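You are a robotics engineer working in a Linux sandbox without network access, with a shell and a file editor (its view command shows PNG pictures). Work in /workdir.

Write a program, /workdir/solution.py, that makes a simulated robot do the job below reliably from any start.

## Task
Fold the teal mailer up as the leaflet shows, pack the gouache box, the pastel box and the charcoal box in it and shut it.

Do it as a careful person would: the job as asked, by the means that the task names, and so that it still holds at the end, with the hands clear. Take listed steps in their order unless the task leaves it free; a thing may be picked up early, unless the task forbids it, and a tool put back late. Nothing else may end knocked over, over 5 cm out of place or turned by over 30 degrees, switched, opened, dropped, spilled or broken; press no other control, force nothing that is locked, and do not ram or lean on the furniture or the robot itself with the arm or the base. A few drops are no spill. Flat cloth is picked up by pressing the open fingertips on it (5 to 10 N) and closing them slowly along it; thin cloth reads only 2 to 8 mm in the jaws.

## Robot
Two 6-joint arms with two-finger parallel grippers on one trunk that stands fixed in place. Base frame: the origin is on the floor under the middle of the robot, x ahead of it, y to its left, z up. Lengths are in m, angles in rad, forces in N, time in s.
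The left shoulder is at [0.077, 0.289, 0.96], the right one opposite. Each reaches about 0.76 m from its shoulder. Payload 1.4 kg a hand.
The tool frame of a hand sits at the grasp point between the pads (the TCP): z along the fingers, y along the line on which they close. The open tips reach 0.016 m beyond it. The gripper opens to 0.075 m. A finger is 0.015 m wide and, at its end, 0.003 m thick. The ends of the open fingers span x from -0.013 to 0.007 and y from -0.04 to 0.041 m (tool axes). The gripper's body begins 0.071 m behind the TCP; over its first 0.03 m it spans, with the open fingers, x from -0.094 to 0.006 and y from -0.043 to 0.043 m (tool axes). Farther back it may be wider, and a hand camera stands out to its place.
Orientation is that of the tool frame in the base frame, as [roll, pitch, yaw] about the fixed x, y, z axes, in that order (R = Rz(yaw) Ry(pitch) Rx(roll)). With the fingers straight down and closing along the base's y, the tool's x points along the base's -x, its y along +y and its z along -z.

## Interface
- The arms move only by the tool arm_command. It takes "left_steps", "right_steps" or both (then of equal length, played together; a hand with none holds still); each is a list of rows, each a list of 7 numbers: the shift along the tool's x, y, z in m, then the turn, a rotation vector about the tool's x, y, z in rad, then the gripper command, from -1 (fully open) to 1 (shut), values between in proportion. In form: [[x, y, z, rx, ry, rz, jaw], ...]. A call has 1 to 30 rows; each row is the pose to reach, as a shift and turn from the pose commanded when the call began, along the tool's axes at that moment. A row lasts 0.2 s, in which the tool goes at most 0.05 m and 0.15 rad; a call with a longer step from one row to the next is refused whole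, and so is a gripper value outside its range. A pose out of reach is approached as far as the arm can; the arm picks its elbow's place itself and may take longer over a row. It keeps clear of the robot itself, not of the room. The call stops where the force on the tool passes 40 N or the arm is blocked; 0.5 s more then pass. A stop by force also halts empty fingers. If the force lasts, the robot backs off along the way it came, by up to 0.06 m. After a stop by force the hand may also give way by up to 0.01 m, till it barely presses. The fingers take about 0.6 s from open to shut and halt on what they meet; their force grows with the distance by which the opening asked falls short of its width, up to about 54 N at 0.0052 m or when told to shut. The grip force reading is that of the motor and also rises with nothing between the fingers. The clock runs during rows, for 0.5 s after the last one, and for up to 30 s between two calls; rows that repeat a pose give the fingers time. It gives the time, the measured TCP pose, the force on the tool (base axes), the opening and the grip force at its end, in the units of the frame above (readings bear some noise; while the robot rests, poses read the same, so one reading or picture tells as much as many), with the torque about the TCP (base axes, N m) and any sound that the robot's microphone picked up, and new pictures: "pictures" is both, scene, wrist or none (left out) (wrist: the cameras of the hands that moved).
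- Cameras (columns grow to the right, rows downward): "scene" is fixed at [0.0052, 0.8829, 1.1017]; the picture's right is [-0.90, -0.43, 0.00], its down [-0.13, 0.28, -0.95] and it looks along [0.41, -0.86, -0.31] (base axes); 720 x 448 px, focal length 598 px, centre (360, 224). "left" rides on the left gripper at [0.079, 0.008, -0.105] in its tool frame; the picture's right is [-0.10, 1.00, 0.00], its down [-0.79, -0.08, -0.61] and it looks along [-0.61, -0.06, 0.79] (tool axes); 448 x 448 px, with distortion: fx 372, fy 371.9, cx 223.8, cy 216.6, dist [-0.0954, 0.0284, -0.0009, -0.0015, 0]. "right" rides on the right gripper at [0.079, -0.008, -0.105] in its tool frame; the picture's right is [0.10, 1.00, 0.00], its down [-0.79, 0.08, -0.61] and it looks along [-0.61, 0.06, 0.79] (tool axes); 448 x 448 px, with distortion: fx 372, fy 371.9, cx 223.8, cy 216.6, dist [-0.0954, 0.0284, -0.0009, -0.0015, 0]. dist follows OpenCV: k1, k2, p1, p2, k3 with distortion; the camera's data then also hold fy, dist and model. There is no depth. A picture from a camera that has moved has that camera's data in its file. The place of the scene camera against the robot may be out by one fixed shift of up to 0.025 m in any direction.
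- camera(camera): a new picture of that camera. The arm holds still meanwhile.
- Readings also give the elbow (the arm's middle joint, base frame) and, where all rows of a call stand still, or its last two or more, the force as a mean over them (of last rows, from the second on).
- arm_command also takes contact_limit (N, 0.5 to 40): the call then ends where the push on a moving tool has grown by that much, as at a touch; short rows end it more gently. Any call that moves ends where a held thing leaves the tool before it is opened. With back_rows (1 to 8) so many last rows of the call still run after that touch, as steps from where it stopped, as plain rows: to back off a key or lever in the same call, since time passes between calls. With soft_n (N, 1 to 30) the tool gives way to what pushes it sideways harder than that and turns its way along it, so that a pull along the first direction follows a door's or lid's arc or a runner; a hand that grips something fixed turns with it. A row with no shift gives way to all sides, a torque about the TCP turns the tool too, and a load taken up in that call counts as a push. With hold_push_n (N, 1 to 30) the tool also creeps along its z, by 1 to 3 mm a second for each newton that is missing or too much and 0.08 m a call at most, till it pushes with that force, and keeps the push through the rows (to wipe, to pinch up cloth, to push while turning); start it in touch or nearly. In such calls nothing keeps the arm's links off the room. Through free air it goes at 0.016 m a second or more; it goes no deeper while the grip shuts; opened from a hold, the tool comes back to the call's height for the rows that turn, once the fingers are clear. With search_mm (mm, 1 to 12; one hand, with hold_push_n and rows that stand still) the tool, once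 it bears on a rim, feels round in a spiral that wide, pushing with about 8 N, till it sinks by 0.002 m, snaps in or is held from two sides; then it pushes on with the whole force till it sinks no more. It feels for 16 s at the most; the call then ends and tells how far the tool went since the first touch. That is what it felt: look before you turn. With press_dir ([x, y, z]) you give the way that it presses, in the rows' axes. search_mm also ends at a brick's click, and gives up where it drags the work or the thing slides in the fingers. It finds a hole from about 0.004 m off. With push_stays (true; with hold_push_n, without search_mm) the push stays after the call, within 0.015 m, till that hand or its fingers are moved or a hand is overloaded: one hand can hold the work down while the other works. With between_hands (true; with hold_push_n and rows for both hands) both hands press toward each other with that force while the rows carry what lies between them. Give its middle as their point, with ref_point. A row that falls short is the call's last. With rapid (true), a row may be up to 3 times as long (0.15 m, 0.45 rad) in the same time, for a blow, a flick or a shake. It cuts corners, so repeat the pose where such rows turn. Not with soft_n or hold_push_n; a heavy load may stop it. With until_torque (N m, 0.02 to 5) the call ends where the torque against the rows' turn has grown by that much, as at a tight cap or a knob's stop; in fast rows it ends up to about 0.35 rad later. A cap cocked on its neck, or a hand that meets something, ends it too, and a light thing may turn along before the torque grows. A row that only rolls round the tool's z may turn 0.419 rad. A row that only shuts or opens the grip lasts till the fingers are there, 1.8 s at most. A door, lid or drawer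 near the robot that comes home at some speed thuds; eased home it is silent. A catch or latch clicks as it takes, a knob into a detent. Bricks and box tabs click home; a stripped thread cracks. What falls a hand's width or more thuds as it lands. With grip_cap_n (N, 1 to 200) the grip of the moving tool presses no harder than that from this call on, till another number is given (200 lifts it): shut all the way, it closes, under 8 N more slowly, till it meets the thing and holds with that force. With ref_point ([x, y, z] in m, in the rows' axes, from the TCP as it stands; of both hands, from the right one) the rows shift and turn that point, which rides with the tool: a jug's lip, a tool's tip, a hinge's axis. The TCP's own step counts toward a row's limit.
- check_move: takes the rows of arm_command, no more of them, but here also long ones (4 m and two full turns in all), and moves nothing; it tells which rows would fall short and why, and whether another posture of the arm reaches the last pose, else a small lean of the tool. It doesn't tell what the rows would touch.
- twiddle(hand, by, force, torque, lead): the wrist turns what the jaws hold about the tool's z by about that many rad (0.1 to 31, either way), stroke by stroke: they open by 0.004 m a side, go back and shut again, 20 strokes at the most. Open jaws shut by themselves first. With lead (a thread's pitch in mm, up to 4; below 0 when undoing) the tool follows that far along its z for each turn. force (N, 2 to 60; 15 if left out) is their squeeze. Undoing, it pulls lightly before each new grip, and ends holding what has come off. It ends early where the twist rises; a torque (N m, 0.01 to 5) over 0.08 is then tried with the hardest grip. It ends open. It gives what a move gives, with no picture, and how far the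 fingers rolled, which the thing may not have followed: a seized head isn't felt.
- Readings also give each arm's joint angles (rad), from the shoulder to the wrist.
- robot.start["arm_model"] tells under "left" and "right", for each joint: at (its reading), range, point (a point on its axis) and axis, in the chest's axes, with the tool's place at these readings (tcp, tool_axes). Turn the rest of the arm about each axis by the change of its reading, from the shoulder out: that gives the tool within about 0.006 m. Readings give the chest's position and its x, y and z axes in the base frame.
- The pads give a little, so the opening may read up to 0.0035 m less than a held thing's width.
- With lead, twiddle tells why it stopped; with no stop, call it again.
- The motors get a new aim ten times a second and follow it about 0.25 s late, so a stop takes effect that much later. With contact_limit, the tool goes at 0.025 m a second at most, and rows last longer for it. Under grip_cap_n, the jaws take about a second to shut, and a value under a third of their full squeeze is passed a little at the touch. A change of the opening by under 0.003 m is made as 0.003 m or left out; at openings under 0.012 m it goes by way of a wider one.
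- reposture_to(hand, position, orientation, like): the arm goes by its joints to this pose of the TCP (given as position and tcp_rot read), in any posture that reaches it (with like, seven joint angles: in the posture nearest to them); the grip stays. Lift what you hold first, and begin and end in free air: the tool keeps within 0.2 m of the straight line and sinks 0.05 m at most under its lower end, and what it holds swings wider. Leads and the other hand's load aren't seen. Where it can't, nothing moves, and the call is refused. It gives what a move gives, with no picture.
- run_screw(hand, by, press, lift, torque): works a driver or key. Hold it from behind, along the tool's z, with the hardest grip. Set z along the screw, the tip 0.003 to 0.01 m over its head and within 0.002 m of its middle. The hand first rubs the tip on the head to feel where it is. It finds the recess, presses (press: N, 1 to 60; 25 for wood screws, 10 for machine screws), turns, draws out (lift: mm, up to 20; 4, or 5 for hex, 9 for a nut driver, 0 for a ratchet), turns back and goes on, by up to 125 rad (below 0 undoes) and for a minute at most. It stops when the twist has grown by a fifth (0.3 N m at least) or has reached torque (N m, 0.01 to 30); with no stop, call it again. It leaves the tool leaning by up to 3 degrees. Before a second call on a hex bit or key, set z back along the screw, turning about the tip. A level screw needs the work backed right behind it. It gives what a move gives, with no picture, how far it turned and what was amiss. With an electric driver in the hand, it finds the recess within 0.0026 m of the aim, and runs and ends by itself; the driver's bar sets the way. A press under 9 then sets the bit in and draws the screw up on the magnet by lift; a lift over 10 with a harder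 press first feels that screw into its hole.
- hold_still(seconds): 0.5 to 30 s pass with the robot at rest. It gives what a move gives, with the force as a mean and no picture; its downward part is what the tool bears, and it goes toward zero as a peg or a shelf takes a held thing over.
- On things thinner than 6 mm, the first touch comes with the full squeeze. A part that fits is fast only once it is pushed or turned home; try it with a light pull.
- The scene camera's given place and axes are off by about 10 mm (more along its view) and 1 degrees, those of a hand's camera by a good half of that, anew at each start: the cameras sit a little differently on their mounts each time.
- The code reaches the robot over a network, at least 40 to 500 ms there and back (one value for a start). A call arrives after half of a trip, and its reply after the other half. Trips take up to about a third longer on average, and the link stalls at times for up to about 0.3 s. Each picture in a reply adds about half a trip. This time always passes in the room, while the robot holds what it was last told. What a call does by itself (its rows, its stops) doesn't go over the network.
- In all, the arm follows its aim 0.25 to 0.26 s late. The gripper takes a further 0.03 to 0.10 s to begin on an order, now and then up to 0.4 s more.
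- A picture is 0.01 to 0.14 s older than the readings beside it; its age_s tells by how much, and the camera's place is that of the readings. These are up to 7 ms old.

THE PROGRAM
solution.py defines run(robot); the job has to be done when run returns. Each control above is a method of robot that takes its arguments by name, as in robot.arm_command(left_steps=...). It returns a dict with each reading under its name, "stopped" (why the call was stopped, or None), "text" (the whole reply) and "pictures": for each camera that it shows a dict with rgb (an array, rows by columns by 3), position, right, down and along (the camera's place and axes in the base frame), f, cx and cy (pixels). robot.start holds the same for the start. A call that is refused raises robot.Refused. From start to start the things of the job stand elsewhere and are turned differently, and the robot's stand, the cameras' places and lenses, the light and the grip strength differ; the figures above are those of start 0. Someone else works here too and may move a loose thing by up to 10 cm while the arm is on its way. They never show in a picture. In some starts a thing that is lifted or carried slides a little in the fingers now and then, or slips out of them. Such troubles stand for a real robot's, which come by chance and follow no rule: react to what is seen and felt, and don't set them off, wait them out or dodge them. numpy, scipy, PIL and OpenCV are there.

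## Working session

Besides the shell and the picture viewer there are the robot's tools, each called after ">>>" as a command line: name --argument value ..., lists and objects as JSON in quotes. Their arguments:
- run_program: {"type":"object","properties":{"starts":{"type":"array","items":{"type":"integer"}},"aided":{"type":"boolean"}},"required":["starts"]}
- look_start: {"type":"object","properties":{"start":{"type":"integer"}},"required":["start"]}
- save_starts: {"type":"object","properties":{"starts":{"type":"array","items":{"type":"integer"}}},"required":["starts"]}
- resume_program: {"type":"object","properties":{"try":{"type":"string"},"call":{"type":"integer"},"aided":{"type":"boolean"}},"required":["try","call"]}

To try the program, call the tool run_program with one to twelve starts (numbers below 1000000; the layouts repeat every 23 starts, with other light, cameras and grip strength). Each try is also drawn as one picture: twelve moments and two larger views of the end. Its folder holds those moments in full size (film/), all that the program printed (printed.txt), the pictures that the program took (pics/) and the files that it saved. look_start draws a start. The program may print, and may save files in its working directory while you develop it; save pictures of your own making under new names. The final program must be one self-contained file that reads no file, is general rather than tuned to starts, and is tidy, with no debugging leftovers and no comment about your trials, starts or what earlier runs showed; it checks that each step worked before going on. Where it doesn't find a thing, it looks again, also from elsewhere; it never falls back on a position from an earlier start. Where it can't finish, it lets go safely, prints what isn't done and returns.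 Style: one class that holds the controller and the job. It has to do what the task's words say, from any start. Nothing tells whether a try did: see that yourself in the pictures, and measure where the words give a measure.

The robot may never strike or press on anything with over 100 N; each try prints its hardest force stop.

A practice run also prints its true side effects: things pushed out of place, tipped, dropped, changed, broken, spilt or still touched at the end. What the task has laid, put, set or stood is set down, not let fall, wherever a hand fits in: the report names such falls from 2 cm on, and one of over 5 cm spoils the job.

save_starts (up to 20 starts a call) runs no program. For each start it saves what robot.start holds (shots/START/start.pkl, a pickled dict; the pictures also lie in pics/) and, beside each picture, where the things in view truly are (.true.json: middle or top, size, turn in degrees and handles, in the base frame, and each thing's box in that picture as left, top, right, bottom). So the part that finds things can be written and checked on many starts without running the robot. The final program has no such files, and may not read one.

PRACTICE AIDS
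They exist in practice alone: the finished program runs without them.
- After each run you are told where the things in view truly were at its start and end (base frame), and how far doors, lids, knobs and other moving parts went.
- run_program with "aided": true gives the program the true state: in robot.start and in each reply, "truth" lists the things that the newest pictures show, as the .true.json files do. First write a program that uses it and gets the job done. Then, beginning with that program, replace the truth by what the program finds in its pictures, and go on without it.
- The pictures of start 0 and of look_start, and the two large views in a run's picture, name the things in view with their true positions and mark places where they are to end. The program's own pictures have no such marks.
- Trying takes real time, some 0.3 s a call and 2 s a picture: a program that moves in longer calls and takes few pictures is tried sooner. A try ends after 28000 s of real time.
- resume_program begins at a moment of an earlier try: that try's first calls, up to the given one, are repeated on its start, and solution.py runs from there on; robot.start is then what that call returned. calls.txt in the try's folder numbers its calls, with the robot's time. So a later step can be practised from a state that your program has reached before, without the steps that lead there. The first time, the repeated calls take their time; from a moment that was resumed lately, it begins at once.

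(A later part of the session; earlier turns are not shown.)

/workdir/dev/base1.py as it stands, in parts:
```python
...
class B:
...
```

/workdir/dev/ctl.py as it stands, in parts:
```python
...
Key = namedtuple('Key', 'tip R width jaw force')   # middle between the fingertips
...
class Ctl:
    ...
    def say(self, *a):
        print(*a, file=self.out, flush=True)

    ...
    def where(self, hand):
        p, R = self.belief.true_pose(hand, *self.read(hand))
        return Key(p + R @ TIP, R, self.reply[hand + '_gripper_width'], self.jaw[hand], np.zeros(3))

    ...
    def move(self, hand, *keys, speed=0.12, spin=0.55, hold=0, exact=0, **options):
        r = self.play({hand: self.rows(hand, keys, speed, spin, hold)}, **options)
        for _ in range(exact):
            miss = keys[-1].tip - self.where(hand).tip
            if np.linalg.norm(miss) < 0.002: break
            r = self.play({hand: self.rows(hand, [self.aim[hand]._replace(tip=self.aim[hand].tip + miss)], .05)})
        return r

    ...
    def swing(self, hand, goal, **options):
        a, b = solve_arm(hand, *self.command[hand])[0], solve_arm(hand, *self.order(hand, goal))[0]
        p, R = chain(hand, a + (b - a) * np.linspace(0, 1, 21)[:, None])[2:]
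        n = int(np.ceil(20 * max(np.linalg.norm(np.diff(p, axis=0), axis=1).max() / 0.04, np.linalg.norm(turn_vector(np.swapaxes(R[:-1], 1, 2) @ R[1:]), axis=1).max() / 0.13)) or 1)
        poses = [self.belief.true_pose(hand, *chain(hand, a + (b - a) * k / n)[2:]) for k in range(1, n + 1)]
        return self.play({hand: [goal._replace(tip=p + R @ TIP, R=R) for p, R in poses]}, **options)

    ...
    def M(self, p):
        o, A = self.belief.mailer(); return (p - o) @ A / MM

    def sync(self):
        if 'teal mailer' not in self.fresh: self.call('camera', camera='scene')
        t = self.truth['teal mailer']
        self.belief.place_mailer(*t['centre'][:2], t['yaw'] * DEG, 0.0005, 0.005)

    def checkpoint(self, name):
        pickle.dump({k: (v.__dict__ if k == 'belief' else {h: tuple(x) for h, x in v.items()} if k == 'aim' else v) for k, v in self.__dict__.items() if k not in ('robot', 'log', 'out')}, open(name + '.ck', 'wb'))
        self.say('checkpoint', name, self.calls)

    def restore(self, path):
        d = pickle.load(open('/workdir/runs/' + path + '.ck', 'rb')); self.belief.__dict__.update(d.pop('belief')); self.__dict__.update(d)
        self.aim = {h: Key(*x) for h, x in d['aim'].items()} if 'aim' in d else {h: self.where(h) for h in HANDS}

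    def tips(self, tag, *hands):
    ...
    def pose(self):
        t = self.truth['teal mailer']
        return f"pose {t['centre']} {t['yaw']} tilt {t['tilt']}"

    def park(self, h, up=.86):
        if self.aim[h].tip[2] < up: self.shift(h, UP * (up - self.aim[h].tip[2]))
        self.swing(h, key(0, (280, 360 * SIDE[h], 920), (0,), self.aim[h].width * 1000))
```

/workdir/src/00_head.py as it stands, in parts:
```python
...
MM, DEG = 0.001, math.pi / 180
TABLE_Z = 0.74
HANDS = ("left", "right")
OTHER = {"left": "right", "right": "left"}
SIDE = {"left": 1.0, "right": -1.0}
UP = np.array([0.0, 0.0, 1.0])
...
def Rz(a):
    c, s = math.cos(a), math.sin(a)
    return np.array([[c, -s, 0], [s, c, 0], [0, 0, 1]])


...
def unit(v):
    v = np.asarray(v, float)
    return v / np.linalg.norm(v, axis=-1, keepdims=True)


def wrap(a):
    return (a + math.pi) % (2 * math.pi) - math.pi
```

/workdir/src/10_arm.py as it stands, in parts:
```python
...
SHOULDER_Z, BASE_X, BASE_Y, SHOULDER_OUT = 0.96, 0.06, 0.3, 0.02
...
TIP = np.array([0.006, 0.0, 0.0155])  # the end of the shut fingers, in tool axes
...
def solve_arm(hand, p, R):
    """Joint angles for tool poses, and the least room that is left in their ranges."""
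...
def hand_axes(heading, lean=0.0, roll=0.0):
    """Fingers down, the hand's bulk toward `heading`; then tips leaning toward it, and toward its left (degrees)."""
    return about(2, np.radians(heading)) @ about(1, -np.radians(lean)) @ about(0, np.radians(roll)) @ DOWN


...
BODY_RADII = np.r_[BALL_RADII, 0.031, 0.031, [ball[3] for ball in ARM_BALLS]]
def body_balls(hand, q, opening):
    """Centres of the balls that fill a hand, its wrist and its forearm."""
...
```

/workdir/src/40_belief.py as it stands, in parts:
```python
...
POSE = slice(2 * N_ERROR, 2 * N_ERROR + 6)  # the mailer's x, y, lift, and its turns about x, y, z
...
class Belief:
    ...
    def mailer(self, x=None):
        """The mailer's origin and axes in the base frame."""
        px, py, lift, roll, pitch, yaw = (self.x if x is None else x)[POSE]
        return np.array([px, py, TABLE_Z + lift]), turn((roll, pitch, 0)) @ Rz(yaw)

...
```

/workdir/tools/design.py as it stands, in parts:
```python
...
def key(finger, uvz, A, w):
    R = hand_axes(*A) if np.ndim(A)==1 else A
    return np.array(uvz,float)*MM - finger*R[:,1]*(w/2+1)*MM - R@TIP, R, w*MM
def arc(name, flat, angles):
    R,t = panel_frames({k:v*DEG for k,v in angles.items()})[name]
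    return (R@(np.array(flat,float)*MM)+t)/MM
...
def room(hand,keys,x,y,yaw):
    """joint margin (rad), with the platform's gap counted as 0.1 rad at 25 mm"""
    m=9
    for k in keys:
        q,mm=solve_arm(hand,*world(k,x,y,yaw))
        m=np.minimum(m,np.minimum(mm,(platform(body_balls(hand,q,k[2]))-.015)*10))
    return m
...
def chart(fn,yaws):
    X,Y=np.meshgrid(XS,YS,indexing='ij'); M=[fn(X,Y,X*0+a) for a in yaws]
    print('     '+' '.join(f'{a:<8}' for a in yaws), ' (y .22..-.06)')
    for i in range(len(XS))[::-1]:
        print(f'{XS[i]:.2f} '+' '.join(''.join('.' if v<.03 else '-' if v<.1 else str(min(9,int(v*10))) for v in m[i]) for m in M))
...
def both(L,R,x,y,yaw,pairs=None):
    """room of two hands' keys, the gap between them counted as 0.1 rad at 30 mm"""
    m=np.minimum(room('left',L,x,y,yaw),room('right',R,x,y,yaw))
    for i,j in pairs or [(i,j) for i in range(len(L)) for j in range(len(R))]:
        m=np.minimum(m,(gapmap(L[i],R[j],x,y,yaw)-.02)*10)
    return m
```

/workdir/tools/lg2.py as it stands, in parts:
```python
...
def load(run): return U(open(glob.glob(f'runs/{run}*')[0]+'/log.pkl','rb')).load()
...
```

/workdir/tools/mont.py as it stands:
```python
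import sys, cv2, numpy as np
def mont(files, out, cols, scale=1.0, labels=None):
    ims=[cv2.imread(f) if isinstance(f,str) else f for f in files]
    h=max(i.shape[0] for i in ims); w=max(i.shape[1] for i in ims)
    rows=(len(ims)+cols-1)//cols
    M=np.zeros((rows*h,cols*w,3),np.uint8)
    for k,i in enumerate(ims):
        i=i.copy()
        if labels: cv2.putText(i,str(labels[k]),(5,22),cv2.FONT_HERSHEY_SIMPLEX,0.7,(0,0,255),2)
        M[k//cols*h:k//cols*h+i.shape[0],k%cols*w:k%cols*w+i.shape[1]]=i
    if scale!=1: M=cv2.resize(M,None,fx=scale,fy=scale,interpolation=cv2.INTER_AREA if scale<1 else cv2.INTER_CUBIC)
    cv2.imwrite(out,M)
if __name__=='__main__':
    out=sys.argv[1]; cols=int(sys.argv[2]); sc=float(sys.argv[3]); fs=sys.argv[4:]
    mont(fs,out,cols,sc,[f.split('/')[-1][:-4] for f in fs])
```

```bash
cd /workdir; cat src/30_view.py src/40_belief.py; cat tools/design.py; cat runs/029_start1/log.txt
```

```text
# ---------------------------------------------------------------- pictures

class View:
    """One picture of a hand's camera, with the pose that the hand read when it was taken."""

    def __init__(self, hand, picture, p, R, opening):
        self.hand, self.p, self.R, self.opening = hand, p, R, opening
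        self.rgb = np.asarray(picture["rgb"])
        self.focal = np.array([picture["f"], picture.get("fy", picture["f"])], float)
        self.centre = np.array([picture["cx"], picture["cy"]], float)
        self.dist = np.array(picture.get("dist", np.zeros(5)), float)
        self.place = np.array(picture["position"], float)
        a, _, b = np.linalg.svd(np.array([picture["right"], picture["down"], picture["along"]], float).T)
        self.axes = a @ b
        smooth = cv2.GaussianBlur(self.rgb.astype(np.float32), (0, 0), 0.7)
        self.light = smooth.mean(2)
        self.tint = (smooth[..., 1] + smooth[..., 2]) / 2 - smooth[..., 0]
        self.teal = self.tint / (self.light + 10)
        self.terms = error_terms(hand, p, R)
        self.terms[3:] -= cross_matrix(self.place - p) @ self.terms[:3]
        self.terms[:3, 27:30] = self.terms[3:, 30:33] = R

    def pixels(self, local):
        """Pixels of points given in the camera's axes, and whether they are in the picture."""
        z = np.maximum(local[..., 2], 1e-3)
        x, y = np.clip(local[..., 0] / z, -1.3, 1.3), np.clip(local[..., 1] / z, -1.3, 1.3)
        k1, k2, p1, p2, k3 = self.dist
        r = x * x + y * y
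        gain = 1 + r * (k1 + r * (k2 + r * k3))
        px = np.stack([x * gain + 2 * p1 * x * y + p2 * (r + 2 * x * x),
                       y * gain + p1 * (r + 2 * y * y) + 2 * p2 * x * y], -1) * self.focal + self.centre
        return px, (local[..., 2] > 0.02) & (px > 2).all(-1) & (px < np.array(self.light.shape[::-1]) - 3).all(-1)

    def rays(self, px):
        """Directions of pixels in the camera's axes."""
        K = np.array([[self.focal[0], 0, self.centre[0]], [0, self.focal[1], self.centre[1]], [0, 0, 1]])
        flat = cv2.undistortPoints(np.asarray(px, float).reshape(-1, 1, 2), K, self.dist).reshape(-1, 2)
        return np.c_[flat, np.ones(len(flat))]


def sample(image, px):
    px = np.asarray(px, np.float32)
    return cv2.remap(image, px[..., 0], px[..., 1], cv2.INTER_LINEAR, borderMode=cv2.BORDER_REPLICATE)


def teal_edges(view, px, normal, reach, blind):
    """Looks along each normal for the place where teal ends; gives which were found and how far off."""
    span = float(np.ceil(reach.max()))
    steps = np.arange(-span - 3, span + 3.01, 0.5)
    lines = px[:, None] + normal[:, None] * steps[None, :, None]
    tint, teal, hidden = sample(view.tint, lines), sample(view.teal, lines), sample(blind, lines) > 0.01
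    hidden |= ((lines < 1) | (lines > np.array(view.light.shape[::-1]) - 2)).any(-1)
    offsets = steps[6:-6]
    fall = (tint[:, :-4] - tint[:, 4:])[:, 4:-4]
    beyond = np.minimum(np.minimum(teal[:, 8:-4], teal[:, 10:-2]), teal[:, 12:])
    fits = (teal[:, :-12] > 0.3) & (beyond < 0.6 * teal[:, :-12]) & ~hidden[:, :-12] & ~hidden[:, 12:]
    fits &= np.abs(offsets) <= reach[:, None]
    score = np.where(fits, fall / (np.abs(tint[:, :-12]) + 5), 0) * np.exp(-0.5 * (offsets / reach[:, None]) ** 2)
    rows, best = np.arange(len(px)), np.clip(score.argmax(1), 1, len(offsets) - 2)
    before, peak, after = fall[rows, best - 1], fall[rows, best], fall[rows, best + 1]
    found = (score[rows, best] > 0.17) & (peak > 4) & (peak >= before) & (peak >= after)
    return found, offsets[best] + 0.25 * (after - before) / np.maximum(2 * peak - before - after, 1e-3)


def fingertip_pixel(image, guess, zoom=4):
    """The end of the dark finger that points up toward `guess` in a brightness image, or None."""
    x0, y0 = int(guess[0]) - 40, int(guess[1]) - 45
    patch = cv2.resize(image[y0:y0 + 110, x0:x0 + 80], None, fx=zoom, fy=zoom, interpolation=cv2.INTER_CUBIC)
    dark, bright = np.percentile(patch[80 * zoom:], 10), np.percentile(patch[:20 * zoom], 30)
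    if bright < dark + 12:
        return None
    _, labels = cv2.connectedComponents((patch < (dark + bright) / 2).astype(np.uint8))
    counts = np.bincount(labels[-1], minlength=2)[1:]
    if not counts.any():
        return None
    ys, xs = np.nonzero(labels == counts.argmax() + 1)
    end = ys < ys.min() + 2 * zoom
    if ys.min() < 2 * zoom or np.ptp(xs[end]) > 12 * zoom:
        return None
    return np.array([x0 + (xs[end].mean() + 0.5) / zoom - 0.5, y0 + ys.min() / zoom - 0.5])


# ---------------------------------------------------------------- what is known

ARM = {"left": slice(0, N_ERROR), "right": slice(N_ERROR, 2 * N_ERROR)}
POSE = slice(2 * N_ERROR, 2 * N_ERROR + 6)  # the mailer's x, y, lift, and its turns about x, y, z
ANGLE = {name: POSE.stop + i for i, name in enumerate(CREASES)}
N_STATE = POSE.stop + len(CREASES)
SHOT_SPREAD = np.array([0.002] * 3 + [0.0006] * 3)  # the part of a camera's error that is new in each picture


class Belief:
    """Kalman filter over both arms' errors, the mailer's pose and its crease angles."""

    def __init__(self):
        self.x = np.r_[ERROR_MEAN, ERROR_MEAN, np.zeros(N_STATE - POSE.start)]
        self.P = np.diag(np.r_[ERROR_SPREAD, ERROR_SPREAD, np.full(N_STATE - POSE.start, 1e-4)] ** 2)

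    def reset(self, index, value, spread):
        self.x[index] = value
        self.P[index, :] = self.P[:, index] = 0
        self.P[index, index] = spread ** 2

    def place_mailer(self, x, y, yaw, spread, yaw_spread):
        for k, (value, s) in enumerate(((x, spread), (y, spread), (0, 1e-4), (0, 1e-4), (0, 1e-4), (yaw, yaw_spread))):
            self.reset(POSE.start + k, value, s)

    def loosen(self, spread, yaw_spread):
        for k, s in ((0, spread), (1, spread), (5, yaw_spread)):
            self.P[POSE.start + k, POSE.start + k] += s ** 2

    def mailer(self, x=None):
        """The mailer's origin and axes in the base frame."""
        px, py, lift, roll, pitch, yaw = (self.x if x is None else x)[POSE]
        return np.array([px, py, TABLE_Z + lift]), turn((roll, pitch, 0)) @ Rz(yaw)

    def angles(self, x=None):
        return {name: (self.x if x is None else x)[i] for name, i in ANGLE.items()}

    def true_pose(self, hand, p, R):
        error = error_terms(hand, p, R) @ self.x[ARM[hand]]
        return p + error[3:], turn(error[:3]) @ R

    def pose_to_read(self, hand, p, R):
        """The pose that a hand reads when it truly is at p, R."""
        read_p, read_R = p, R
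        for _ in range(3):
            error = error_terms(hand, read_p, read_R) @ self.x[ARM[hand]]
            read_p, read_R = p - error[3:], turn(-error[:3]) @ R
        return read_p, read_R

    def camera(self, view, x=None, shot=0.0):
        error = view.terms @ (self.x if x is None else x)[ARM[view.hand]] + shot
        return view.place + error[3:], turn(error[:3]) @ view.axes

    def see_fingertip(self, view, tip, pixel):
        """Learns the camera's seat from the pixel at which it shows a point that is fixed to the tool."""
        seat = slice(ARM[view.hand].start + 27, ARM[view.hand].stop)
        place, axes = view.R.T @ (view.place - view.p), view.R.T @ view.axes

        def pixel_at(s):
            return view.pixels((tip - place - s[3:]) @ (turn(s[:3]) @ axes))[0]

        now = pixel_at(self.x[seat])
        H = np.zeros((2, N_STATE))
        H[:, seat] = np.array([pixel_at(self.x[seat] + 1e-5 * e) - now for e in np.eye(6)]).T / 1e-5
        gain = self.P @ H.T @ np.linalg.inv(H @ self.P @ H.T + np.eye(2) * 0.6 ** 2)
        self.x = self.x + gain @ (pixel - now)
        self.P = self.P - gain @ H @ self.P

    def expected_edges(self, view, x, shot):
        """The cut edges in sight: their pixels, normals, and how the pixels move along them with the state."""
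        origin, axes = self.mailer(x)
        eye, eye_axes = self.camera(view, x, shot)
        frames = {name: (axes @ R, origin + axes @ t) for name, (R, t) in panel_frames(self.angles(x)).items()}
        points, along, outward = (np.empty_like(EDGE_POINTS) for _ in range(3))
        facing = np.empty(len(points))
        for name, (R, t) in frames.items():
            own = EDGE_OWNERS == name
            middle = EDGE_POINTS[own] @ R.T + t
            facing[own] = unit(eye - middle) @ R[:, 2]
            points[own] = middle + np.outer(np.sign(facing[own]), R[:, 2]) * CARD / 2
            outward[own] = EDGE_NORMALS[own] @ R.T
            along[own] = np.cross(R[:, 2], outward[own])
        px, seen = view.pixels((points - eye) @ eye_axes)
        seen &= np.abs(facing) > 0.2
        for name, (R, t) in frames.items():
            seen &= ~(behind_panel(name, (eye - t) @ R, (points + 0.5 * MM * outward - t) @ R) & (EDGE_OWNERS != name))
        points, along, outward, px, owners = points[seen], along[seen], outward[seen], px[seen], EDGE_OWNERS[seen]
        slope = np.stack([view.pixels((points + 1e-4 * e - eye) @ eye_axes)[0] - px for e in np.eye(3)], -1) / 1e-4
        normal = unit(np.einsum("nij,nj->ni", slope, along)[:, ::-1] * (1, -1) + 1e-9)
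        pull = np.einsum("ni,nij->nj", normal, slope)
        sign = np.sign((pull * outward).sum(1))[:, None]
        normal, pull = normal * sign, pull * sign
        H = np.zeros((len(px), N_STATE + 6))
        H[:, N_STATE:] = -np.c_[np.cross(points - eye, pull), pull]
        H[:, ARM[view.hand]] = H[:, N_STATE:] @ view.terms
        H[:, POSE] = np.c_[pull, np.cross(points - origin, pull)]
        for name in set(owners):
            own = owners == name
            while name != "base":
                parent, at, axis, _, _ = PANELS[name]
                R, t = frames[name]
                H[own, ANGLE[name]] = np.cross(points[own] - R @ at - t, pull[own]) @ (R @ axis)
                name = parent
        return px, normal, H, owners

    def fit(self, view, blind, start=None):
        """Fits the state to the teal edges in a picture, without keeping it; gives state, covariance, matches."""
        prior = np.r_[self.x, np.zeros(6)]
        P = np.zeros((N_STATE + 6,) * 2)
        P[:N_STATE, :N_STATE], P[N_STATE:, N_STATE:] = self.P, np.diag(SHOT_SPREAD ** 2)
        x, after, matched = prior.copy(), P, np.array([], str)
        if start is not None:
            x[:N_STATE] = start
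        for limit in (60, 40, 25, 15, 9, 5, 3, 3):
            px, normal, H, owners = self.expected_edges(view, x[:N_STATE], x[N_STATE:])
            if len(px) < 10:
                break
            reach = np.clip(3 * np.sqrt(((H @ P) * H).sum(1)), 3, limit)
            found, offset = teal_edges(view, px, normal, reach, blind)
            H, offset, scale = H[found], offset[found], np.maximum(reach[found] / 4, 0.8)
            miss, linearised = offset, x
            for _ in range(4):
                weight = 1 / (1 + (miss / scale) ** 2) / (2.5 * scale) ** 2
                after = np.linalg.solve(np.eye(len(P)) + P @ (H.T * weight) @ H, P)
                x = prior + after @ (H.T @ (weight * (offset + H @ (linearised - prior))))
                miss = offset - H @ (x - linearised)
            matched = owners[found][np.abs(miss) < 1.5]
        return x[:N_STATE], (after + after.T)[:N_STATE, :N_STATE] / 2, matched


def behind_panel(name, eye, points):
    """Which points a panel hides from the eye; all in the panel's flat axes."""
    rise = points[:, 2] - eye[2]
    share = (CARD / 2 - eye[2]) / np.where(np.abs(rise) < 1e-9, 1e-9, rise)
    hit = eye[:2] + share[:, None] * (points[:, :2] - eye[:2])
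    return (share > 0) & (share < 1) & inside(convex(PANELS[name][3]), hit)


def inside(polygon, points):
    edge, to = np.roll(polygon, -1, 0) - polygon, points[:, None] - polygon
    return (edge[:, 0] * to[..., 1] - edge[:, 1] * to[..., 0] >= 0).all(1)


import sys; sys.path.insert(0,'/workdir/tools'); from lib2 import *
np.set_printoptions(precision=1)
def key(finger, uvz, A, w):
    R = hand_axes(*A) if np.ndim(A)==1 else A
    return np.array(uvz,float)*MM - finger*R[:,1]*(w/2+1)*MM - R@TIP, R, w*MM
def arc(name, flat, angles):
    R,t = panel_frames({k:v*DEG for k,v in angles.items()})[name]
    return (R@(np.array(flat,float)*MM)+t)/MM
def balls(k):
    p,R,w=k; return p+(BALLS+BALL_TRAVEL*w)@R.T
def card_gap(k, angles, skip=(), zmax=-5):
    """least gap (mm) of the hand (without its tips) to panels and table"""
    B=balls(k); best=(((B[:,2]-BALL_RADII)[BALLS[:,2]<zmax*MM]).min(),'table')
    for n,(R,t) in panel_frames({a:v*DEG for a,v in angles.items()}).items():
        g=panel_gap(n,(B-t)@R)-BALL_RADII
        if n in skip: g=g[BALLS[:,2]<zmax*MM]
        best=min(best,(g.min(),n))
    return round(best[0]/MM,1),best[1]
def world(k,x,y,yaw):
    Q=about(2,np.radians(yaw)); o=np.stack(np.broadcast_arrays(x,y,TABLE_Z),-1)
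    return o+Q@k[0], Q@k[1]
def platform(B):
    d=np.stack([B[...,0]-.157, np.abs(B[...,2]-.847)-.047],-1)
    return (np.linalg.norm(np.maximum(d,0),axis=-1)+np.minimum(d.max(-1),0)-BODY_RADII)[...,:-3].min(-1)
def room(hand,keys,x,y,yaw):
    """joint margin (rad), with the platform's gap counted as 0.1 rad at 25 mm"""
    m=9
    for k in keys:
        q,mm=solve_arm(hand,*world(k,x,y,yaw))
        m=np.minimum(m,np.minimum(mm,(platform(body_balls(hand,q,k[2]))-.015)*10))
    return m
def between(kl,kr,x,y,yaw):
    B=[body_balls(h,solve_arm(h,*world(k,x,y,yaw))[0],k[2]) for h,k in (('left',kl),('right',kr))]
    return (np.linalg.norm(B[0][:,None]-B[1],axis=-1)-BODY_RADII[:,None]-BODY_RADII).min()/MM
XS,YS=np.arange(.30,.501,.02),np.arange(.22,-.061,-.04)
def chart(fn,yaws):
    X,Y=np.meshgrid(XS,YS,indexing='ij'); M=[fn(X,Y,X*0+a) for a in yaws]
    print('     '+' '.join(f'{a:<8}' for a in yaws), ' (y .22..-.06)')
    for i in range(len(XS))[::-1]:
        print(f'{XS[i]:.2f} '+' '.join(''.join('.' if v<.03 else '-' if v<.1 else str(min(9,int(v*10))) for v in m[i]) for m in M))
PART=['tip']*24+['finger']*36+['root']*10+['plate']*16+['motor']*3+['stalk']*3+['cam','j5a','j5b','wrist','j4','j45','fore1','fore2','fore3','fore4','elbow']
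def gapmap(kl,kr,x,y,yaw,names=False):
    B=[body_balls(h,solve_arm(h,*world(k,x,y,yaw))[0],k[2])[...,24:,:] for h,k in (('left',kl),('right',kr))]
    a,b=B; r=BODY_RADII[24:]
    G=np.sqrt(np.maximum((a*a).sum(-1)[...,:,None]+(b*b).sum(-1)[...,None,:]-2*a@np.swapaxes(b,-1,-2),0))-r[:,None]-r
    if names: i,j=np.unravel_index(G.argmin(),G.shape); return round(G.min()/MM),PART[i+24],PART[j+24]
    return G.min((-1,-2))
def both(L,R,x,y,yaw,pairs=None):
    """room of two hands' keys, the gap between them counted as 0.1 rad at 30 mm"""
    m=np.minimum(room('left',L,x,y,yaw),room('right',R,x,y,yaw))
    for i,j in pairs or [(i,j) for i in range(len(L)) for j in range(len(R))]:
        m=np.minimum(m,(gapmap(L[i],R[j],x,y,yaw)-.02)*10)
    return m
press #90 l:L-51,-55,4 R-51,-132,1 A-0,2,3 w75.0 g0 F0,0,9 | 0,0,2 y0 t0 
near #91 l:L-52,-59,3 R-51,-129,1 A0,2,2 w68.1 g1 F-0,1,8 | -0,-1,2 y0 t0 
deep #92 l:L-52,-59,1 R-52,-129,-1 A0,2,2 w68.1 g2 F2,-2,22 | -0,-1,2 y0 t0 
grip #93 l:L-52,-59,1 R-52,-128,-1 A0,2,2 w66.9 g15 F1,-2,22 | -0,-1,2 y0 t0 
roll #94 l:L-52,-58,0 R-52,-115,32 A0,1,-29 w63.3 g16 F-0,-5,22 | 0,0,1 y0 t0 fw=32 
open #95 l:L-52,-58,1 R-53,-123,40 A0,1,-31 w74.3 g0 F-2,-2,14 | 0,0,2 y0 t0 fw=10 
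back #96 l:L-51,-60,3 R-51,-137,3 A0,2,-1 w74.7 g0 F4,-3,10 | 0,0,2 y0 t0 
deep #97 l:L-52,-61,1 R-52,-135,-1 A0,2,2 w71.5 g0 F2,-4,23 | -0,-1,2 y0 t0 
grip #98 l:L-52,-63,1 R-52,-129,-1 A0,2,2 w63.7 g9 F-0,-2,23 | -0,-3,2 y1 t0 fw=8 
roll #99 l:L-52,-59,0 R-52,-115,33 A0,1,-30 w63.0 g10 F1,-4,23 | -0,-3,1 y0 t0 fw=41 
open #100 l:L-51,-60,2 R-52,-124,42 A0,1,-32 w74.3 g0 F1,-1,14 | -0,-3,2 y0 t0 fw=16 
back #101 l:L-51,-62,3 R-51,-138,4 A0,2,-1 w74.7 g0 F2,-2,10 | -0,-3,2 y0 t0 
deep #102 l:L-52,-63,1 R-52,-133,-1 A-0,2,1 w68.5 g0 F-2,-3,22 | -0,-3,2 y0 t0 fw=14 
grip #103 l:L-52,-64,1 R-52,-128,-1 A0,2,2 w62.8 g15 F1,-3,22 | -0,-3,2 y1 t0 
roll #104 l:L-51,-59,0 R-52,-115,32 A0,2,-30 w61.9 g11 F-0,-5,24 | -0,-3,1 y0 t0 fw=46 
open #105 l:L-51,-60,2 R-52,-125,41 A-0,2,-31 w74.1 g0 F-2,-3,14 | -0,-3,2 y0 t0 fw=18 
back #106 l:L-51,-62,3 R-51,-139,4 A0,2,-1 w74.7 g0 F-5,-1,12 | -0,-3,2 y0 t0 
deep #107 l:L-51,-63,1 R-51,-132,-1 A0,2,1 w67.2 g0 F0,-2,22 | -0,-3,2 y0 t0 fw=16 
grip #108 l:L-51,-64,1 R-51,-128,-1 A0,2,2 w61.9 g15 F1,-2,23 | -0,-3,2 y0 t0 
roll #109 l:L-51,-59,0 R-52,-114,32 A-0,2,-30 w61.0 g10 F-1,-4,23 | -0,-3,1 y0 t0 fw=49 
open #110 l:L-50,-60,2 R-52,-125,42 A-0,2,-32 w74.3 g0 F2,-2,15 | -0,-3,2 y0 t0 fw=20 
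back #111 l:L-50,-62,3 R-50,-139,4 A0,2,-1 w74.7 g0 F-3,-1,11 | -0,-3,2 y0 t0 
w40 #112 l:L-50,-74,8 R-50,-120,10 A-0,2,-2 w44.2 g23 F-2,-6,23 | -0,-1,2 y1 t0 fw=28 
w25 #113 l:L-51,-80,19 R-51,-112,20 A-0,2,-3 w29.4 g28 F1,-7,26 | 1,-1,2 y1 t0 fw=40 
w10 #114 l:L-51,-80,22 R-51,-107,24 A-0,2,-4 w25.5 g50 F-1,-9,28 | 1,-1,2 y1 t0 fw=44 
shut #115 l:L-51,-80,22 R-51,-107,25 A-0,2,-5 w25.5 g50 F-2,-9,28 | 1,-1,2 y1 t0 
STOP 116 stopped in row 6 (left hand): the held thing left the tool; the commanded pose is now the measured one []
a18 #116 l:-51,-54,8 A1,1,-19 w2.1 g56 F1,0,1 | 0,6,3 y1 t1 bw=1 fw=107 
open #118 l:L-51,-47,3 R-51,-74,3 A-0,2,1 w25.1 g0 F2,-1,8 | -0,8,2 y0 t0 bw=-0 fw=69 
a24 #120 l:-51,-51,1 A0,1,-19 w2.3 g57 F-0,-2,20 | 0,7,2 y0 t0 fw=107 
open #122 l:L-50,-47,3 R-50,-74,3 A-0,2,1 w25.1 g1 F-1,0,6 | -0,9,2 y0 t0 fw=68 
end #126 | 0,0,2 y0 t0 fw=58 
pose [0.429, 0.069, 0.742] -42.0 tilt 0
checkpoint b 126
```

View /workdir/start0/pics/000_scene.png

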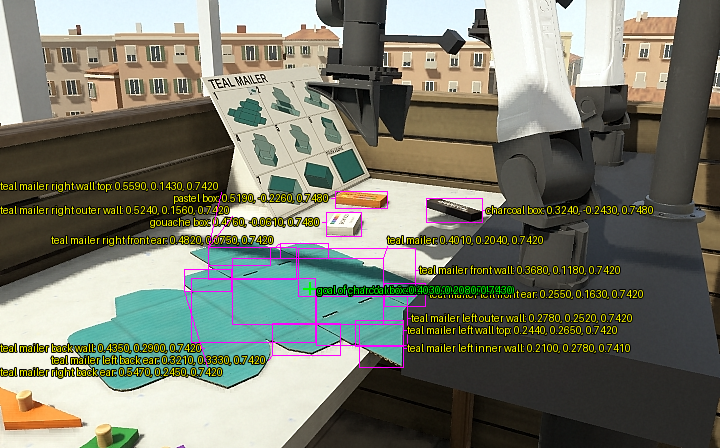

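```bash
cd /workdir; python3 - <<'E'
import json
t=json.load(open('shots/1/pics/000_scene.true.json')) if __import__('os').path.exists('shots/1/pics/000_scene.true.json') else None
import glob
if t is None:
    print(glob.glob('shots/1/**',recursive=True))
else:
    things=t if isinstance(t,list) else t.get('things',t)
    for x in things:
        if any(k in x['name'] for k in ('mailer lid','front wall','left inner','left wall top','gouache')) or x['name']=='teal mailer': print(x)
E
ls runs/029_start1; cat tools/lib2.py; cat runs/029_start1/printed.txt | head -30
```

```text
{'name': 'teal mailer', 'centre': [0.419, 0.068, 0.741], 'size': [0.196, 0.118, 0.003], 'yaw': -85.0, 'tilt': 0, 'foot_top_z': [0.74, 0.743], 'box': [268, 234, 371, 292]}
{'name': 'gouache box', 'centre': [0.509, -0.245, 0.748], 'size': [0.085, 0.05, 0.017], 'yaw': -118.0, 'tilt': 0, 'foot_top_z': [0.74, 0.757], 'box': [413, 322, 458, 354]}
{'name': 'teal mailer front wall', 'centre': [0.328, 0.06, 0.741], 'moves': 'turns', 'axis': [-0.09, 1.0, 0.0], 'pivot': [0.361, 0.063, 0.741], 'now': 0.0, 'shut_open': [90.0, 0.0], 'box': [232, 244, 298, 298]}
{'name': 'teal mailer left wall top', 'centre': [0.404, 0.236, 0.741], 'moves': 'turns', 'axis': [1.0, 0.09, 0.0], 'pivot': [0.404, 0.233, 0.741], 'now': 0.0, 'shut_open': [90.0, 0.0], 'box': [261, 221, 318, 230]}
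b.ck
calls.txt
film
film.png
log.pkl
log.txt
printed.txt
solution.py
import os; os.environ['OMP_NUM_THREADS']='1'; os.environ['OPENBLAS_NUM_THREADS']='1'
import glob, sys, pickle, json
sys.path.insert(0,'/workdir/tools')
for f in sorted(glob.glob('/workdir/src/*.py')): exec(compile(open(f).read(),f,'exec'))
np.set_printoptions(precision=4, suppress=True, linewidth=170)
from mont import mont
def truth(r): return {t['name'].replace('teal mailer ',''):t for t in r['truth']}
```

```bash
cd /workdir; ls view runs; cat dev/push.py
```

```text
runs:
003_start1
004_start1
005_start18
006_start1
007_start1
008_start1
009_start1
010_start1
011_start1
012_start1
013_start1
014_start1
015_start1
016_start1
017_start1
018_start1
019_start1
020_start1
021_start1
022_start1
023_start1
024_start1
025_start1
026_start1
027_start1
028_start1
029_start1

view:
a.png
b.png
from scipy.optimize import linprog

def push_options():
    """Places on the flat blank's rim to push at: point, way that it goes, the blank's twist about its origin per metre."""
    middle, gyration, options = np.array([0, 0.052]), 0.14, []
    for p, n in zip(EDGE_POINTS[::4], EDGE_NORMALS[::4]):
        if min(panel_gap(name, p + 0.02 * n) for name in PANELS) < 0.018:
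            continue
        for slant in (-0.3, 0, 0.3):
            f, r = -(Rz(slant) @ n)[:2], p[:2] - middle
            spin = (r[0] * f[1] - r[1] * f[0]) / gyration ** 2
            way = f + spin * np.array([-r[1], r[0]])
            options.append([*p[:2], *n[:2], *np.r_[f + spin * np.array([middle[1], -middle[0]]), spin] / np.linalg.norm(way)])
    return np.array(options)

PUSHES = push_options()

def carried(twist, s, p):
    """Where a point of the blank gets to after s of a constant twist."""
    a = twist[2] * s + 1e-9
    c, d = math.sin(a) / a, (1 - math.cos(a)) / a
    return Rz(a) @ p + s * np.array([c * twist[0] - d * twist[1], d * twist[0] + c * twist[1], 0])

def push_to(c, x, y, yaw):
    for _ in range(8):
        c.sync(); o, M = c.belief.mailer()
        dyaw = wrap(yaw * DEG - c.belief.x[POSE][5]); d = Rz(-dyaw / 2) @ M.T @ (np.array([x, y, TABLE_Z]) - o)
        c.say('push', c.pose())
        if np.linalg.norm(d) < .015 and abs(dyaw) < .08: break
        plans = []
        for k, (u, v, nu, nv, *tw) in enumerate(PUSHES):
            p, n = np.array([u, v, 0]), np.array([nu, nv, 0])
            path = np.array([o + M @ (p + .016 * n)] + [o + M @ carried(tw, s, p + .004 * n) for s in np.arange(0, .121, .02)])
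            best = None
            for h in HANDS:
                az = math.degrees(math.atan2(path[3, 1] - .3 * SIDE[h], path[3, 0] - BASE_X))
                for lean in (2, 25):
                    R = hand_axes(az, lean)
                    if lean > 5 and unit(path[3] - path[1]) @ Rz(az * DEG)[:, 0] > .3: continue
                    q, m = solve_arm(h, np.r_[path[:1] + .04 * UP, path] - R @ TIP, R)
                    m = np.minimum(m, (platform(body_balls(h, q, 0.)) - .015) * 10)
                    ok = int(np.cumprod(m > .12).sum())
                    if ok >= 5 and (best is None or ok > best[0]): best = (ok, h, R)
            if best: plans.append((k, path[0], (best[0] - 3) * .02, *best[1:]))
        T = PUSHES[[p[0] for p in plans], 4:].T * [[1], [1], [.17]]
        res = linprog(np.r_[np.ones(len(plans)), np.full(6, 4.)], A_eq=np.c_[T, np.eye(3), -np.eye(3)], b_eq=[*d[:2], dyaw * .17])
        i = int(res.x[:-6].argmax()); k, start, most, h, R = plans[i]; s = min(res.x[i], most)
        u, v, nu, nv, *tw = PUSHES[k]; p = np.array([u + .004 * nu, v + .004 * nv, -.006])
        c.say('   ', h, (PUSHES[k, :4] * 1000).round(), round(s, 3), res.x[res.x > 1e-3], len(plans))
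        c.park(OTHER[h]); c.swing(h, start + .04 * UP, R, jaw=.97); c.move(h, start + .01 * UP); c.move(h, start - .006 * UP, speed=.03)
        c.move(h, *[o + M @ carried(tw, t, p) for t in np.linspace(0, s + .008, 2 + int(s / .015))], speed=.08)
        c.move(h, c.where(h)[0] + .05 * UP)

def platform(B):
    d = np.stack([B[..., 0] - .157, np.abs(B[..., 2] - .847) - .047], -1)
    return (np.linalg.norm(np.maximum(d, 0), axis=-1) + np.minimum(d.max(-1), 0) - BODY_RADII)[..., :-3].min(-1)

def arc(name, flat, **angles):
    R, t = panel_frames({k.replace('_', ' '): v * DEG for k, v in angles.items()})[name]
    return (R @ (np.array(flat, float) * MM) + t) / MM
```

```bash
cd /workdir
cat > tools/d4.py <<'E'
from design import *
def W(hd=0, u=0):
    R=[key(0,(u,-140,4),(hd,0,55),0), key(0,(u,-118,6),(hd,0,55),0), key(0,arc('front',(u,-114,-1),{'front':90}),(hd,0,45),0), key(0,(u,-5,8),(hd,0,50),0)]
    L=[key(0,(u,40,3),(hd,0,-45),0), key(0,(u,315,4),(hd,0,-55),0), key(0,(u,200,6),(hd,0,-55),0), key(0,(u,99,39),(hd,0,-55),0), key(0,(u,61,57),(hd,0,-45),0), key(0,(u,11,32),(hd,0,-35),0)]
    pre=[key(1,(-40,-57,3),(hd,2,3),68),key(1,(-40,-57,3),(hd,2,-32),68)]
    pret=[key(-1,(0,239,3),(hd,2,-3),68),key(-1,(0,239,3),(hd,2,32),68)]
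    return L,R,pre,pret
L,R,pre,pret=W()
yaws=[30,20,10,0,-10,-20,-30,-40]
import design; design.YS=np.arange(.14,-.141,-.04)
print('y .14..-.14')
chart(lambda x,y,a: both(L,R,x,y,a,[(0,0),(0,2),(0,3),(3,3),(5,3)]),yaws)
chart(lambda x,y,a: np.minimum(np.maximum(room('left',pre,x,y,a),room('right',pre,x,y,a)),np.maximum(room('left',pret,x,y,a),room('right',pret,x,y,a))),yaws)
E
python3 tools/d4.py
```

```text
y .14..-.14
     30       20       10       0        -10      -20      -30      -40       (y .22..-.06)
0.50 ........ ........ ........ .....-.. ........ ........ ........ ........
0.48 ........ ........ ..--.... ....121. ........ ........ ........ ........
0.46 ........ ........ .1221-.. ...-222- ........ ........ ........ ........
0.44 ........ ........ .222221. ...12222 ........ ........ ........ ........
0.42 ........ ..-..... -222222- ...22222 ......11 ........ ........ ........
0.40 ........ ........ 12222221 ..122222 .....122 ........ ........ ........
0.38 ........ ........ 12222222 ..122222 ....-222 ........ ........ ........
0.36 ........ ........ 12222222 .-222222 ....1222 ........ ........ ........
0.34 ........ ........ -------- .1222222 ...-2222 ........ ........ ........
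0.32 ........ ........ ........ .1222222 ...11111 ........ ........ ........
0.30 ........ ........ ........ -1222222 ........ ........ ........ ........
     30       20       10       0        -10      -20      -30      -40       (y .22..-.06)
0.50 ....-11. .....2-. -....1.. 2....... ........ ........ ........ ........
0.48 ....221- -...121. 2...-21. 31...1.. 11-..... ........ ........ ........
0.46 1..13321 2-.-3321 31..232- 53-.-21. 332..1.. ........ ........ ........
0.44 31.24322 42.14321 53--2321 642.132- 553--21. -111.-.. ........ ........
0.42 22-22222 63124432 64213432 763-2331 6642122- 2333-2-. ........ ........
0.40 ........ 44234432 76323432 76422432 77631332 4554122. 1111-... ........
0.38 ........ 22222222 66524543 77633443 55542343 44442331 333321-. ........
0.36 ........ ........ 44434443 55543443 33332333 22222222 1111111- 1111-...
0.34 ........ ........ 22222222 33333333 11111111 -------- ........ ........
0.32 ........ ........ -------- 11111111 ........ ........ ........ ........
0.30 ........ ........ ........ ........ ........ ........ ........ ........
```

```bash
cd /workdir; python3 - <<'E'
import json
for n in range(23):
    T={}
    for cam in ('scene','left','right'):
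        t=json.load(open(f'shots/{n}/pics/000_{cam}.true.json')); t=t if isinstance(t,list) else t['things']
        for x in t: T[x['name']]=x
    f=lambda k: (f"{T[k]['centre'][0]:.2f},{T[k]['centre'][1]:+.2f},{T[k]['yaw']:4.0f}" if k in T else '      -        ')
    print(n, f('teal mailer'),'|',f('gouache box'),'|',f('pastel box'),'|',f('charcoal box'),'|',[(k,T[k]['centre'][:2],T[k].get('yaw')) for k in T if 'mailer' not in k and 'box' not in k and 'leaf' in k])
E
grep -n "def calibrate" -A42 dev/base1.py dev/e*.py | head -70 | cut -c1-220
```

```text
0 0.40,+0.20, -21 | 0.48,-0.06, 106 | 0.52,-0.23,-174 | 0.32,-0.24, 154 | []
1 0.42,+0.07, -85 | 0.51,-0.24,-118 | 0.28,-0.20, 100 | 0.39,-0.27, -82 | [('leaflet', [0.694, -0.328], -90.0)]
2 0.30,+0.17,-104 | 0.48,-0.07, 156 | 0.27,-0.15, -83 | 0.42,-0.21,  47 | []
3 0.44,+0.11, -63 | 0.54,-0.31,-178 | 0.41,-0.34,  30 | 0.45,-0.14, -25 | []
4 0.37,+0.18, -39 | 0.33,-0.09,  29 | 0.32,-0.24,-105 | 0.45,-0.27, 138 | []
5 0.29,+0.20, -60 | 0.59,+0.06, 150 | 0.64,-0.25,-135 | 0.62,-0.14,  69 | []
6 0.36,+0.12,-106 | 0.48,-0.30,-166 | 0.27,-0.23,  -3 | 0.28,-0.38,-112 | []
7 0.41,+0.10,-101 | 0.41,-0.22, 111 | 0.51,-0.29,-106 | 0.35,-0.41, -16 | []
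8 0.42,+0.11, -79 | 0.43,-0.33,  81 | 0.31,-0.13, -78 | 0.50,-0.21,  49 | []
9 0.36,+0.16, -84 | 0.43,-0.19, -92 | 0.30,-0.19,  59 | 0.42,-0.34, 176 | [('leaflet', [0.684, -0.189], -91.0)]
10 0.30,+0.13, -23 | 0.66,-0.04, 129 | 0.49,-0.15, 118 | 0.58,-0.07, -34 | []
11 0.43,+0.23,  28 | 0.45,-0.08, 154 | 0.52,-0.29, -74 | 0.41,-0.25, -25 | []
12 0.46,+0.08, -69 | 0.49,-0.36, 104 | 0.41,-0.39, -91 | 0.35,-0.20, 179 | []
13 0.35,+0.09, -76 | 0.51,-0.17, -27 | 0.37,-0.17,-135 | 0.41,-0.31,-148 | []
14 0.45,+0.15, -85 | 0.60,-0.13,-138 | 0.52,-0.32, 154 | 0.49,-0.17, -86 | []
15 0.33,+0.13, -24 | 0.72,-0.10,  29 | 0.56,-0.22, -52 | 0.58,-0.09, 129 | []
16 0.50,+0.14,   5 | 0.50,-0.25,  27 | 0.49,-0.14,-131 | 0.31,-0.22,-103 | []
17 0.43,-0.04, -56 | 0.55,-0.27, 109 | 0.36,-0.33,  59 | 0.46,-0.34,-101 | []
18 0.33,+0.04, -63 | 0.45,-0.33, -38 | 0.32,-0.32,   6 | 0.41,-0.19,  28 | []
19 0.51,+0.18,  13 | 0.58,-0.09,  20 | 0.38,-0.05, -86 | 0.50,-0.24, -81 | []
20 0.34,+0.18, -86 | 0.49,-0.19, 172 | 0.30,-0.19,  -2 | 0.40,-0.24, -97 | []
21 0.32,+0.18, -33 | 0.57,-0.04, -87 | 0.44,-0.16, -40 | 0.47,-0.06, -43 | []
22 0.49,+0.08, -53 | 0.51,-0.41, 151 | 0.35,-0.34, 105 | 0.53,-0.26, 164 | []
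```

```bash
cd /workdir; cat > dev/push.py <<'E'
from scipy.optimize import linprog

def push_options():
    """Places on the flat blank's rim to push at: point, outward normal, the blank's twist about its origin per metre."""
    middle, gyration, options = np.array([0, 0.052]), 0.14, []
    spots = [((40, -125.5), (0, -1)), ((80, -125.5), (0, -1)), ((105, -123.5), (0, -1)), ((149, -88), (1, 0)), ((200, -55), (0, -1)), ((238, -31), (1, 0)),
             ((238, 31), (1, 0)), ((200, 55), (0, 1)), ((149, 88), (1, 0)), ((144, 195), (1, 0)), ((118, 222), (.33, .94)), ((82, 265), (1, 0)), ((40, 300.5), (0, 1)), ((5, 300.5), (0, 1))]
    for s in (1, -1):
        for p, n in spots:
            p, n = np.array(p) * (s, 1) * MM, unit(n) * (s, 1)
            for slant in (-0.25, 0, 0.25):
                f, r = -Rz(slant)[:2, :2] @ n, p - middle
                spin = (r[0] * f[1] - r[1] * f[0]) / gyration ** 2
                way = f + spin * np.array([-r[1], r[0]])
                options.append([*p, *n, *np.r_[f + spin * np.array([middle[1], -middle[0]]), spin] / np.linalg.norm(way)])
    return np.array(options)

PUSHES = push_options()

def carried(twist, s, p):
    """Where a point of the blank gets to after s of a constant twist."""
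    a = twist[2] * s + 1e-9
    c, d = math.sin(a) / a, (1 - math.cos(a)) / a
    return Rz(a) @ p + s * np.array([c * twist[0] - d * twist[1], d * twist[0] + c * twist[1], 0])

def push_to(c, x, y, yaw):
    last = None
    for _ in range(10):
        c.sync(); o, M = c.belief.mailer()
        dyaw = wrap(yaw * DEG - c.belief.x[POSE][5]); d = Rz(-dyaw / 2) @ M.T @ (np.array([x, y, TABLE_Z]) - o)
        c.say('push', c.pose())
        if np.linalg.norm(d) < .015 and abs(dyaw) < .06: break
        plans = []
        for k, (u, v, nu, nv, *tw) in enumerate(PUSHES):
            p, n = np.array([u, v, 0]), np.array([nu, nv, 0])
            path = np.array([o + M @ (p + .016 * n)] + [o + M @ carried(tw, s, p + .004 * n) for s in np.arange(0, .161, .02)])
            best = None
            for h in HANDS:
                az = math.degrees(math.atan2(path[3, 1] - .3 * SIDE[h], path[3, 0] - BASE_X))
                for lean in (2, 25):
                    R = hand_axes(az, lean)
                    if lean > 5 and unit(path[3] - path[1]) @ Rz(az * DEG)[:, 0] > .3: continue
                    q, m = solve_arm(h, np.r_[path[:1] + .04 * UP, path] - R @ TIP, R)
                    m = np.minimum(m, (platform(body_balls(h, q, 0.)) - .015) * 10)
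                    ok = int(np.cumprod(m > .12).sum())
                    if ok >= 5 and (best is None or ok > best[0]): best = (ok, h, R)
            if best: plans.append((k, path[0], (best[0] - 3) * .02, *best[1:]))
        T = PUSHES[[p[0] for p in plans], 4:].T * [[1], [1], [.17]]
        res = linprog(np.r_[np.ones(len(plans)), np.full(6, 4.)], A_eq=np.c_[T, np.eye(3), -np.eye(3)], b_eq=[*d[:2], dyaw * .17])
        i = int(res.x[:-6].argmax()); k, start, most, h, R = plans[i]; s = min(res.x[i], most)
        u, v, nu, nv, *tw = PUSHES[k]; p = np.array([u + .004 * nu, v + .004 * nv, 0])
        c.say('   ', h, (PUSHES[k, :4] * 1000).round(), round(s, 3), res.x[res.x > 1e-3], len(plans), 'expect', (o + M @ carried(tw, s, np.zeros(3)))[:2], round((c.belief.x[POSE][5] + tw[2] * s) / DEG))
        at = lambda p, push=0: Key(p, R, 0., .97, -push * UP)
        if last == OTHER[h]: c.park(last)
        last = h
        c.swing(h, at(start + .04 * UP)); c.move(h, at(start + .008 * UP)); c.move(h, at(start, 3), speed=.03)
        c.move(h, *[at(o + M @ carried(tw, t, p), 3) for t in np.linspace(0, s + .004, 2 + int(s / .015))], speed=.08); c.tips('pushed', h)
        c.move(h, at(c.where(h).tip + .05 * UP))
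    if last: c.park(last)

def platform(B):
    d = np.stack([B[..., 0] - .157, np.abs(B[..., 2] - .847) - .047], -1)
    return (np.linalg.norm(np.maximum(d, 0), axis=-1) + np.minimum(d.max(-1), 0) - BODY_RADII)[..., :-3].min(-1)
E
cat > dev/e21.py <<'E'
def prebend(c, h, name, spot, heading, span, tilt=32):
    """spot: inner fingertip; heading: such that the hand's left finger is the inner one (tilt>0) """
    s = 1 if tilt > 0 else -1
    inward = Rz(heading * DEG)[:, 1] * s
    K = lambda z, t, w, jaw=None, back=0, push=0: c.K(s, np.array([*spot, z]) + inward * back, (heading, 2, -t * s), w, jaw, push)
    c.swing(h, K(40, -2.8, 75, back=3))
    c.move(h, K(10, -2.8, 75, back=3), hold=1)
    c.move(h, K(3, -2.8, 75, back=3, push=8), speed=0.03, hold=1); c.tips('press', h)
    c.move(h, K(3, -2.8, span + 1.5, push=8), hold=1); c.tips('near', h)
    w = span + .5
    c.move(h, K(3, -1.5, w, push=24))
    c.move(h, K(3, -1.5, w, 1, push=24), hold=1, grip_cap_n=18); c.tips('grip', h)
    w = c.reply[h + '_gripper_width'] * 1000
    c.move(h, *[K(3, a, w, 1, push=24) for a in (10, 20, abs(tilt))], spin=0.4); c.tips('roll', h)
    c.move(h, K(3, abs(tilt), 75, back=1, push=10), hold=1, grip_cap_n=200); c.tips('open', h)
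    c.move(h, K(15, abs(tilt), 75, back=1), K(50, 0, 75))

def exp(c):
    c.restore('023_start1/a')
    push_to(c, .395, .05, 8)
    c.sync(); c.checkpoint('w')
    prebend(c, 'right', 'front wall', (-45, -57), 0, 66.5)
    c.park('right'); c.sync()
    prebend(c, 'left', 'tuck', (0, 236), 0, 64.5, -32)
    c.sync(); c.tips('end'); c.say(c.pose()); c.checkpoint('p')
E
./mk dev/push.py dev/e21.py
```

```text
(no output)
```

>>> resume_program --try "023_start1" --call 87 --aided true

```text
start 1: the program ran to its end; ended at 265 s after 56 calls; force stops 0; side effects: none; picture: runs/030_start1/film.png
truly, at the start (base frame, m): teal mailer middle [0.419, 0.068, 0.741], turned -85.0 degrees; gouache box middle [0.509, -0.245, 0.748], turned -118.0 degrees; teal mailer inside top [0.423, 0.069, 0.743], turned -85.0 degrees; pastel box middle [0.284, -0.202, 0.748], turned 100.0 degrees; charcoal box middle [0.386, -0.265, 0.748], turned -82.0 degrees; teal mailer front wall middle [0.328, 0.06, 0.741], turned to 0.0 degrees (shut 90.0, open 0.0); teal mailer right inner wall middle [0.439, -0.136, 0.741], turned to 0.0 degrees (shut 90.0, open 0.0); teal mailer right front ear middle [0.34, -0.061, 0.741], turned to -0.0 degrees (shut 90.0, open 0.0); teal mailer right wall top middle [0.435, -0.1, 0.741], turned to 0.0 degrees (shut 90.0, open 0.0); teal mailer left front ear middle [0.317, 0.18, 0.741], turned to -0.0 degrees (shut 90.0, open 0.0); teal mailer right outer wall middle [0.432, -0.063, 0.741], turned to -0.0 degrees (shut 90.0, open 0.0); teal mailer left outer wall middle [0.407, 0.2, 0.741], turned to -0.0 degrees (shut 90.0, open 0.0); teal mailer right back ear middle [0.522, -0.044, 0.741], turned to 0.0 degrees (shut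 90.0, open 0.0); teal mailer left wall top middle [0.404, 0.236, 0.741], turned to 0.0 degrees (shut 90.0, open 0.0); teal mailer back wall middle [0.512, 0.077, 0.741], turned to -0.0 degrees (shut 90.0, open 0.0); leaflet middle [0.694, -0.328, 0.873], turned -90.0 degrees
truly, at the end (base frame, m): teal mailer middle [0.381, 0.05, 0.742], turned 5.0 degrees; gouache box middle [0.509, -0.245, 0.748], turned -118.0 degrees; pastel box middle [0.284, -0.202, 0.748], turned 100.0 degrees; charcoal box middle [0.386, -0.265, 0.748], turned -82.0 degrees; teal mailer tuck flap middle [0.359, 0.319, 0.747], turned to 11.3 degrees (shut 90.0, open 0.0); teal mailer lid middle [0.366, 0.232, 0.742], turned to -0.1 degrees (shut 90.0, open 0.0); teal mailer right lid wing middle [0.478, 0.242, 0.742], turned to 0.1 degrees (shut 90.0, open 0.0); teal mailer left lid wing middle [0.255, 0.223, 0.742], turned to 0.2 degrees (shut 90.0, open 0.0); green segment middle [0.379, 0.479, 0.752], turned 94.0 degrees; violet segment middle [0.309, 0.479, 0.752], turned -101.0 degrees; teal mailer back wall middle [0.374, 0.142, 0.742], turned to -0.0 degrees (shut 90.0, open 0.0); orange triangle middle [0.485, 0.481, 0.752], turned 0.0 degrees; teal mailer right back ear middle [0.495, 0.151, 0.742], turned to 0.1 degrees (shut 90.0, open 0.0); teal mailer left back ear middle [0.253, 0.13, 0.742], turned to 0.0 degrees (shut 90.0, open 0.0); red segment middle [0.379, 0.567, 0.752], turned 93.0 degrees; vermilion segment middle [0.311, 0.567, 0.753], turned 79.0 degrees
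truly, parts that move: teal mailer front wall turns from 90 (shut) to 0 (open) degrees: 0 at the start, -0.1 to 32.8 on the way, 10.2 at the end; teal mailer right inner wall turns from 90 (shut) to 0 (open) degrees: 0 at the start, 0 to 0 on the way, -0 at the end; teal mailer right front ear turns from 90 (shut) to 0 (open) degrees: -0 at the start, -0 to 0.1 on the way, 0.1 at the end; teal mailer right wall top turns from 90 (shut) to 0 (open) degrees: 0 at the start, 0 to 0 on the way, -0 at the end; teal mailer left front ear turns from 90 (shut) to 0 (open) degrees: -0 at the start, -0 to -0 on the way, 0 at the end; teal mailer right outer wall turns from 90 (shut) to 0 (open) degrees: -0 at the start, -0 to -0 on the way, 0 at the end; teal mailer left outer wall turns from 90 (shut) to 0 (open) degrees: -0 at the start, -0.1 to 0.1 on the way, 0 at the end; teal mailer right back ear turns from 90 (shut) to 0 (open) degrees: 0 at the start, 0 to 0.1 on the way, 0.1 at the end
```

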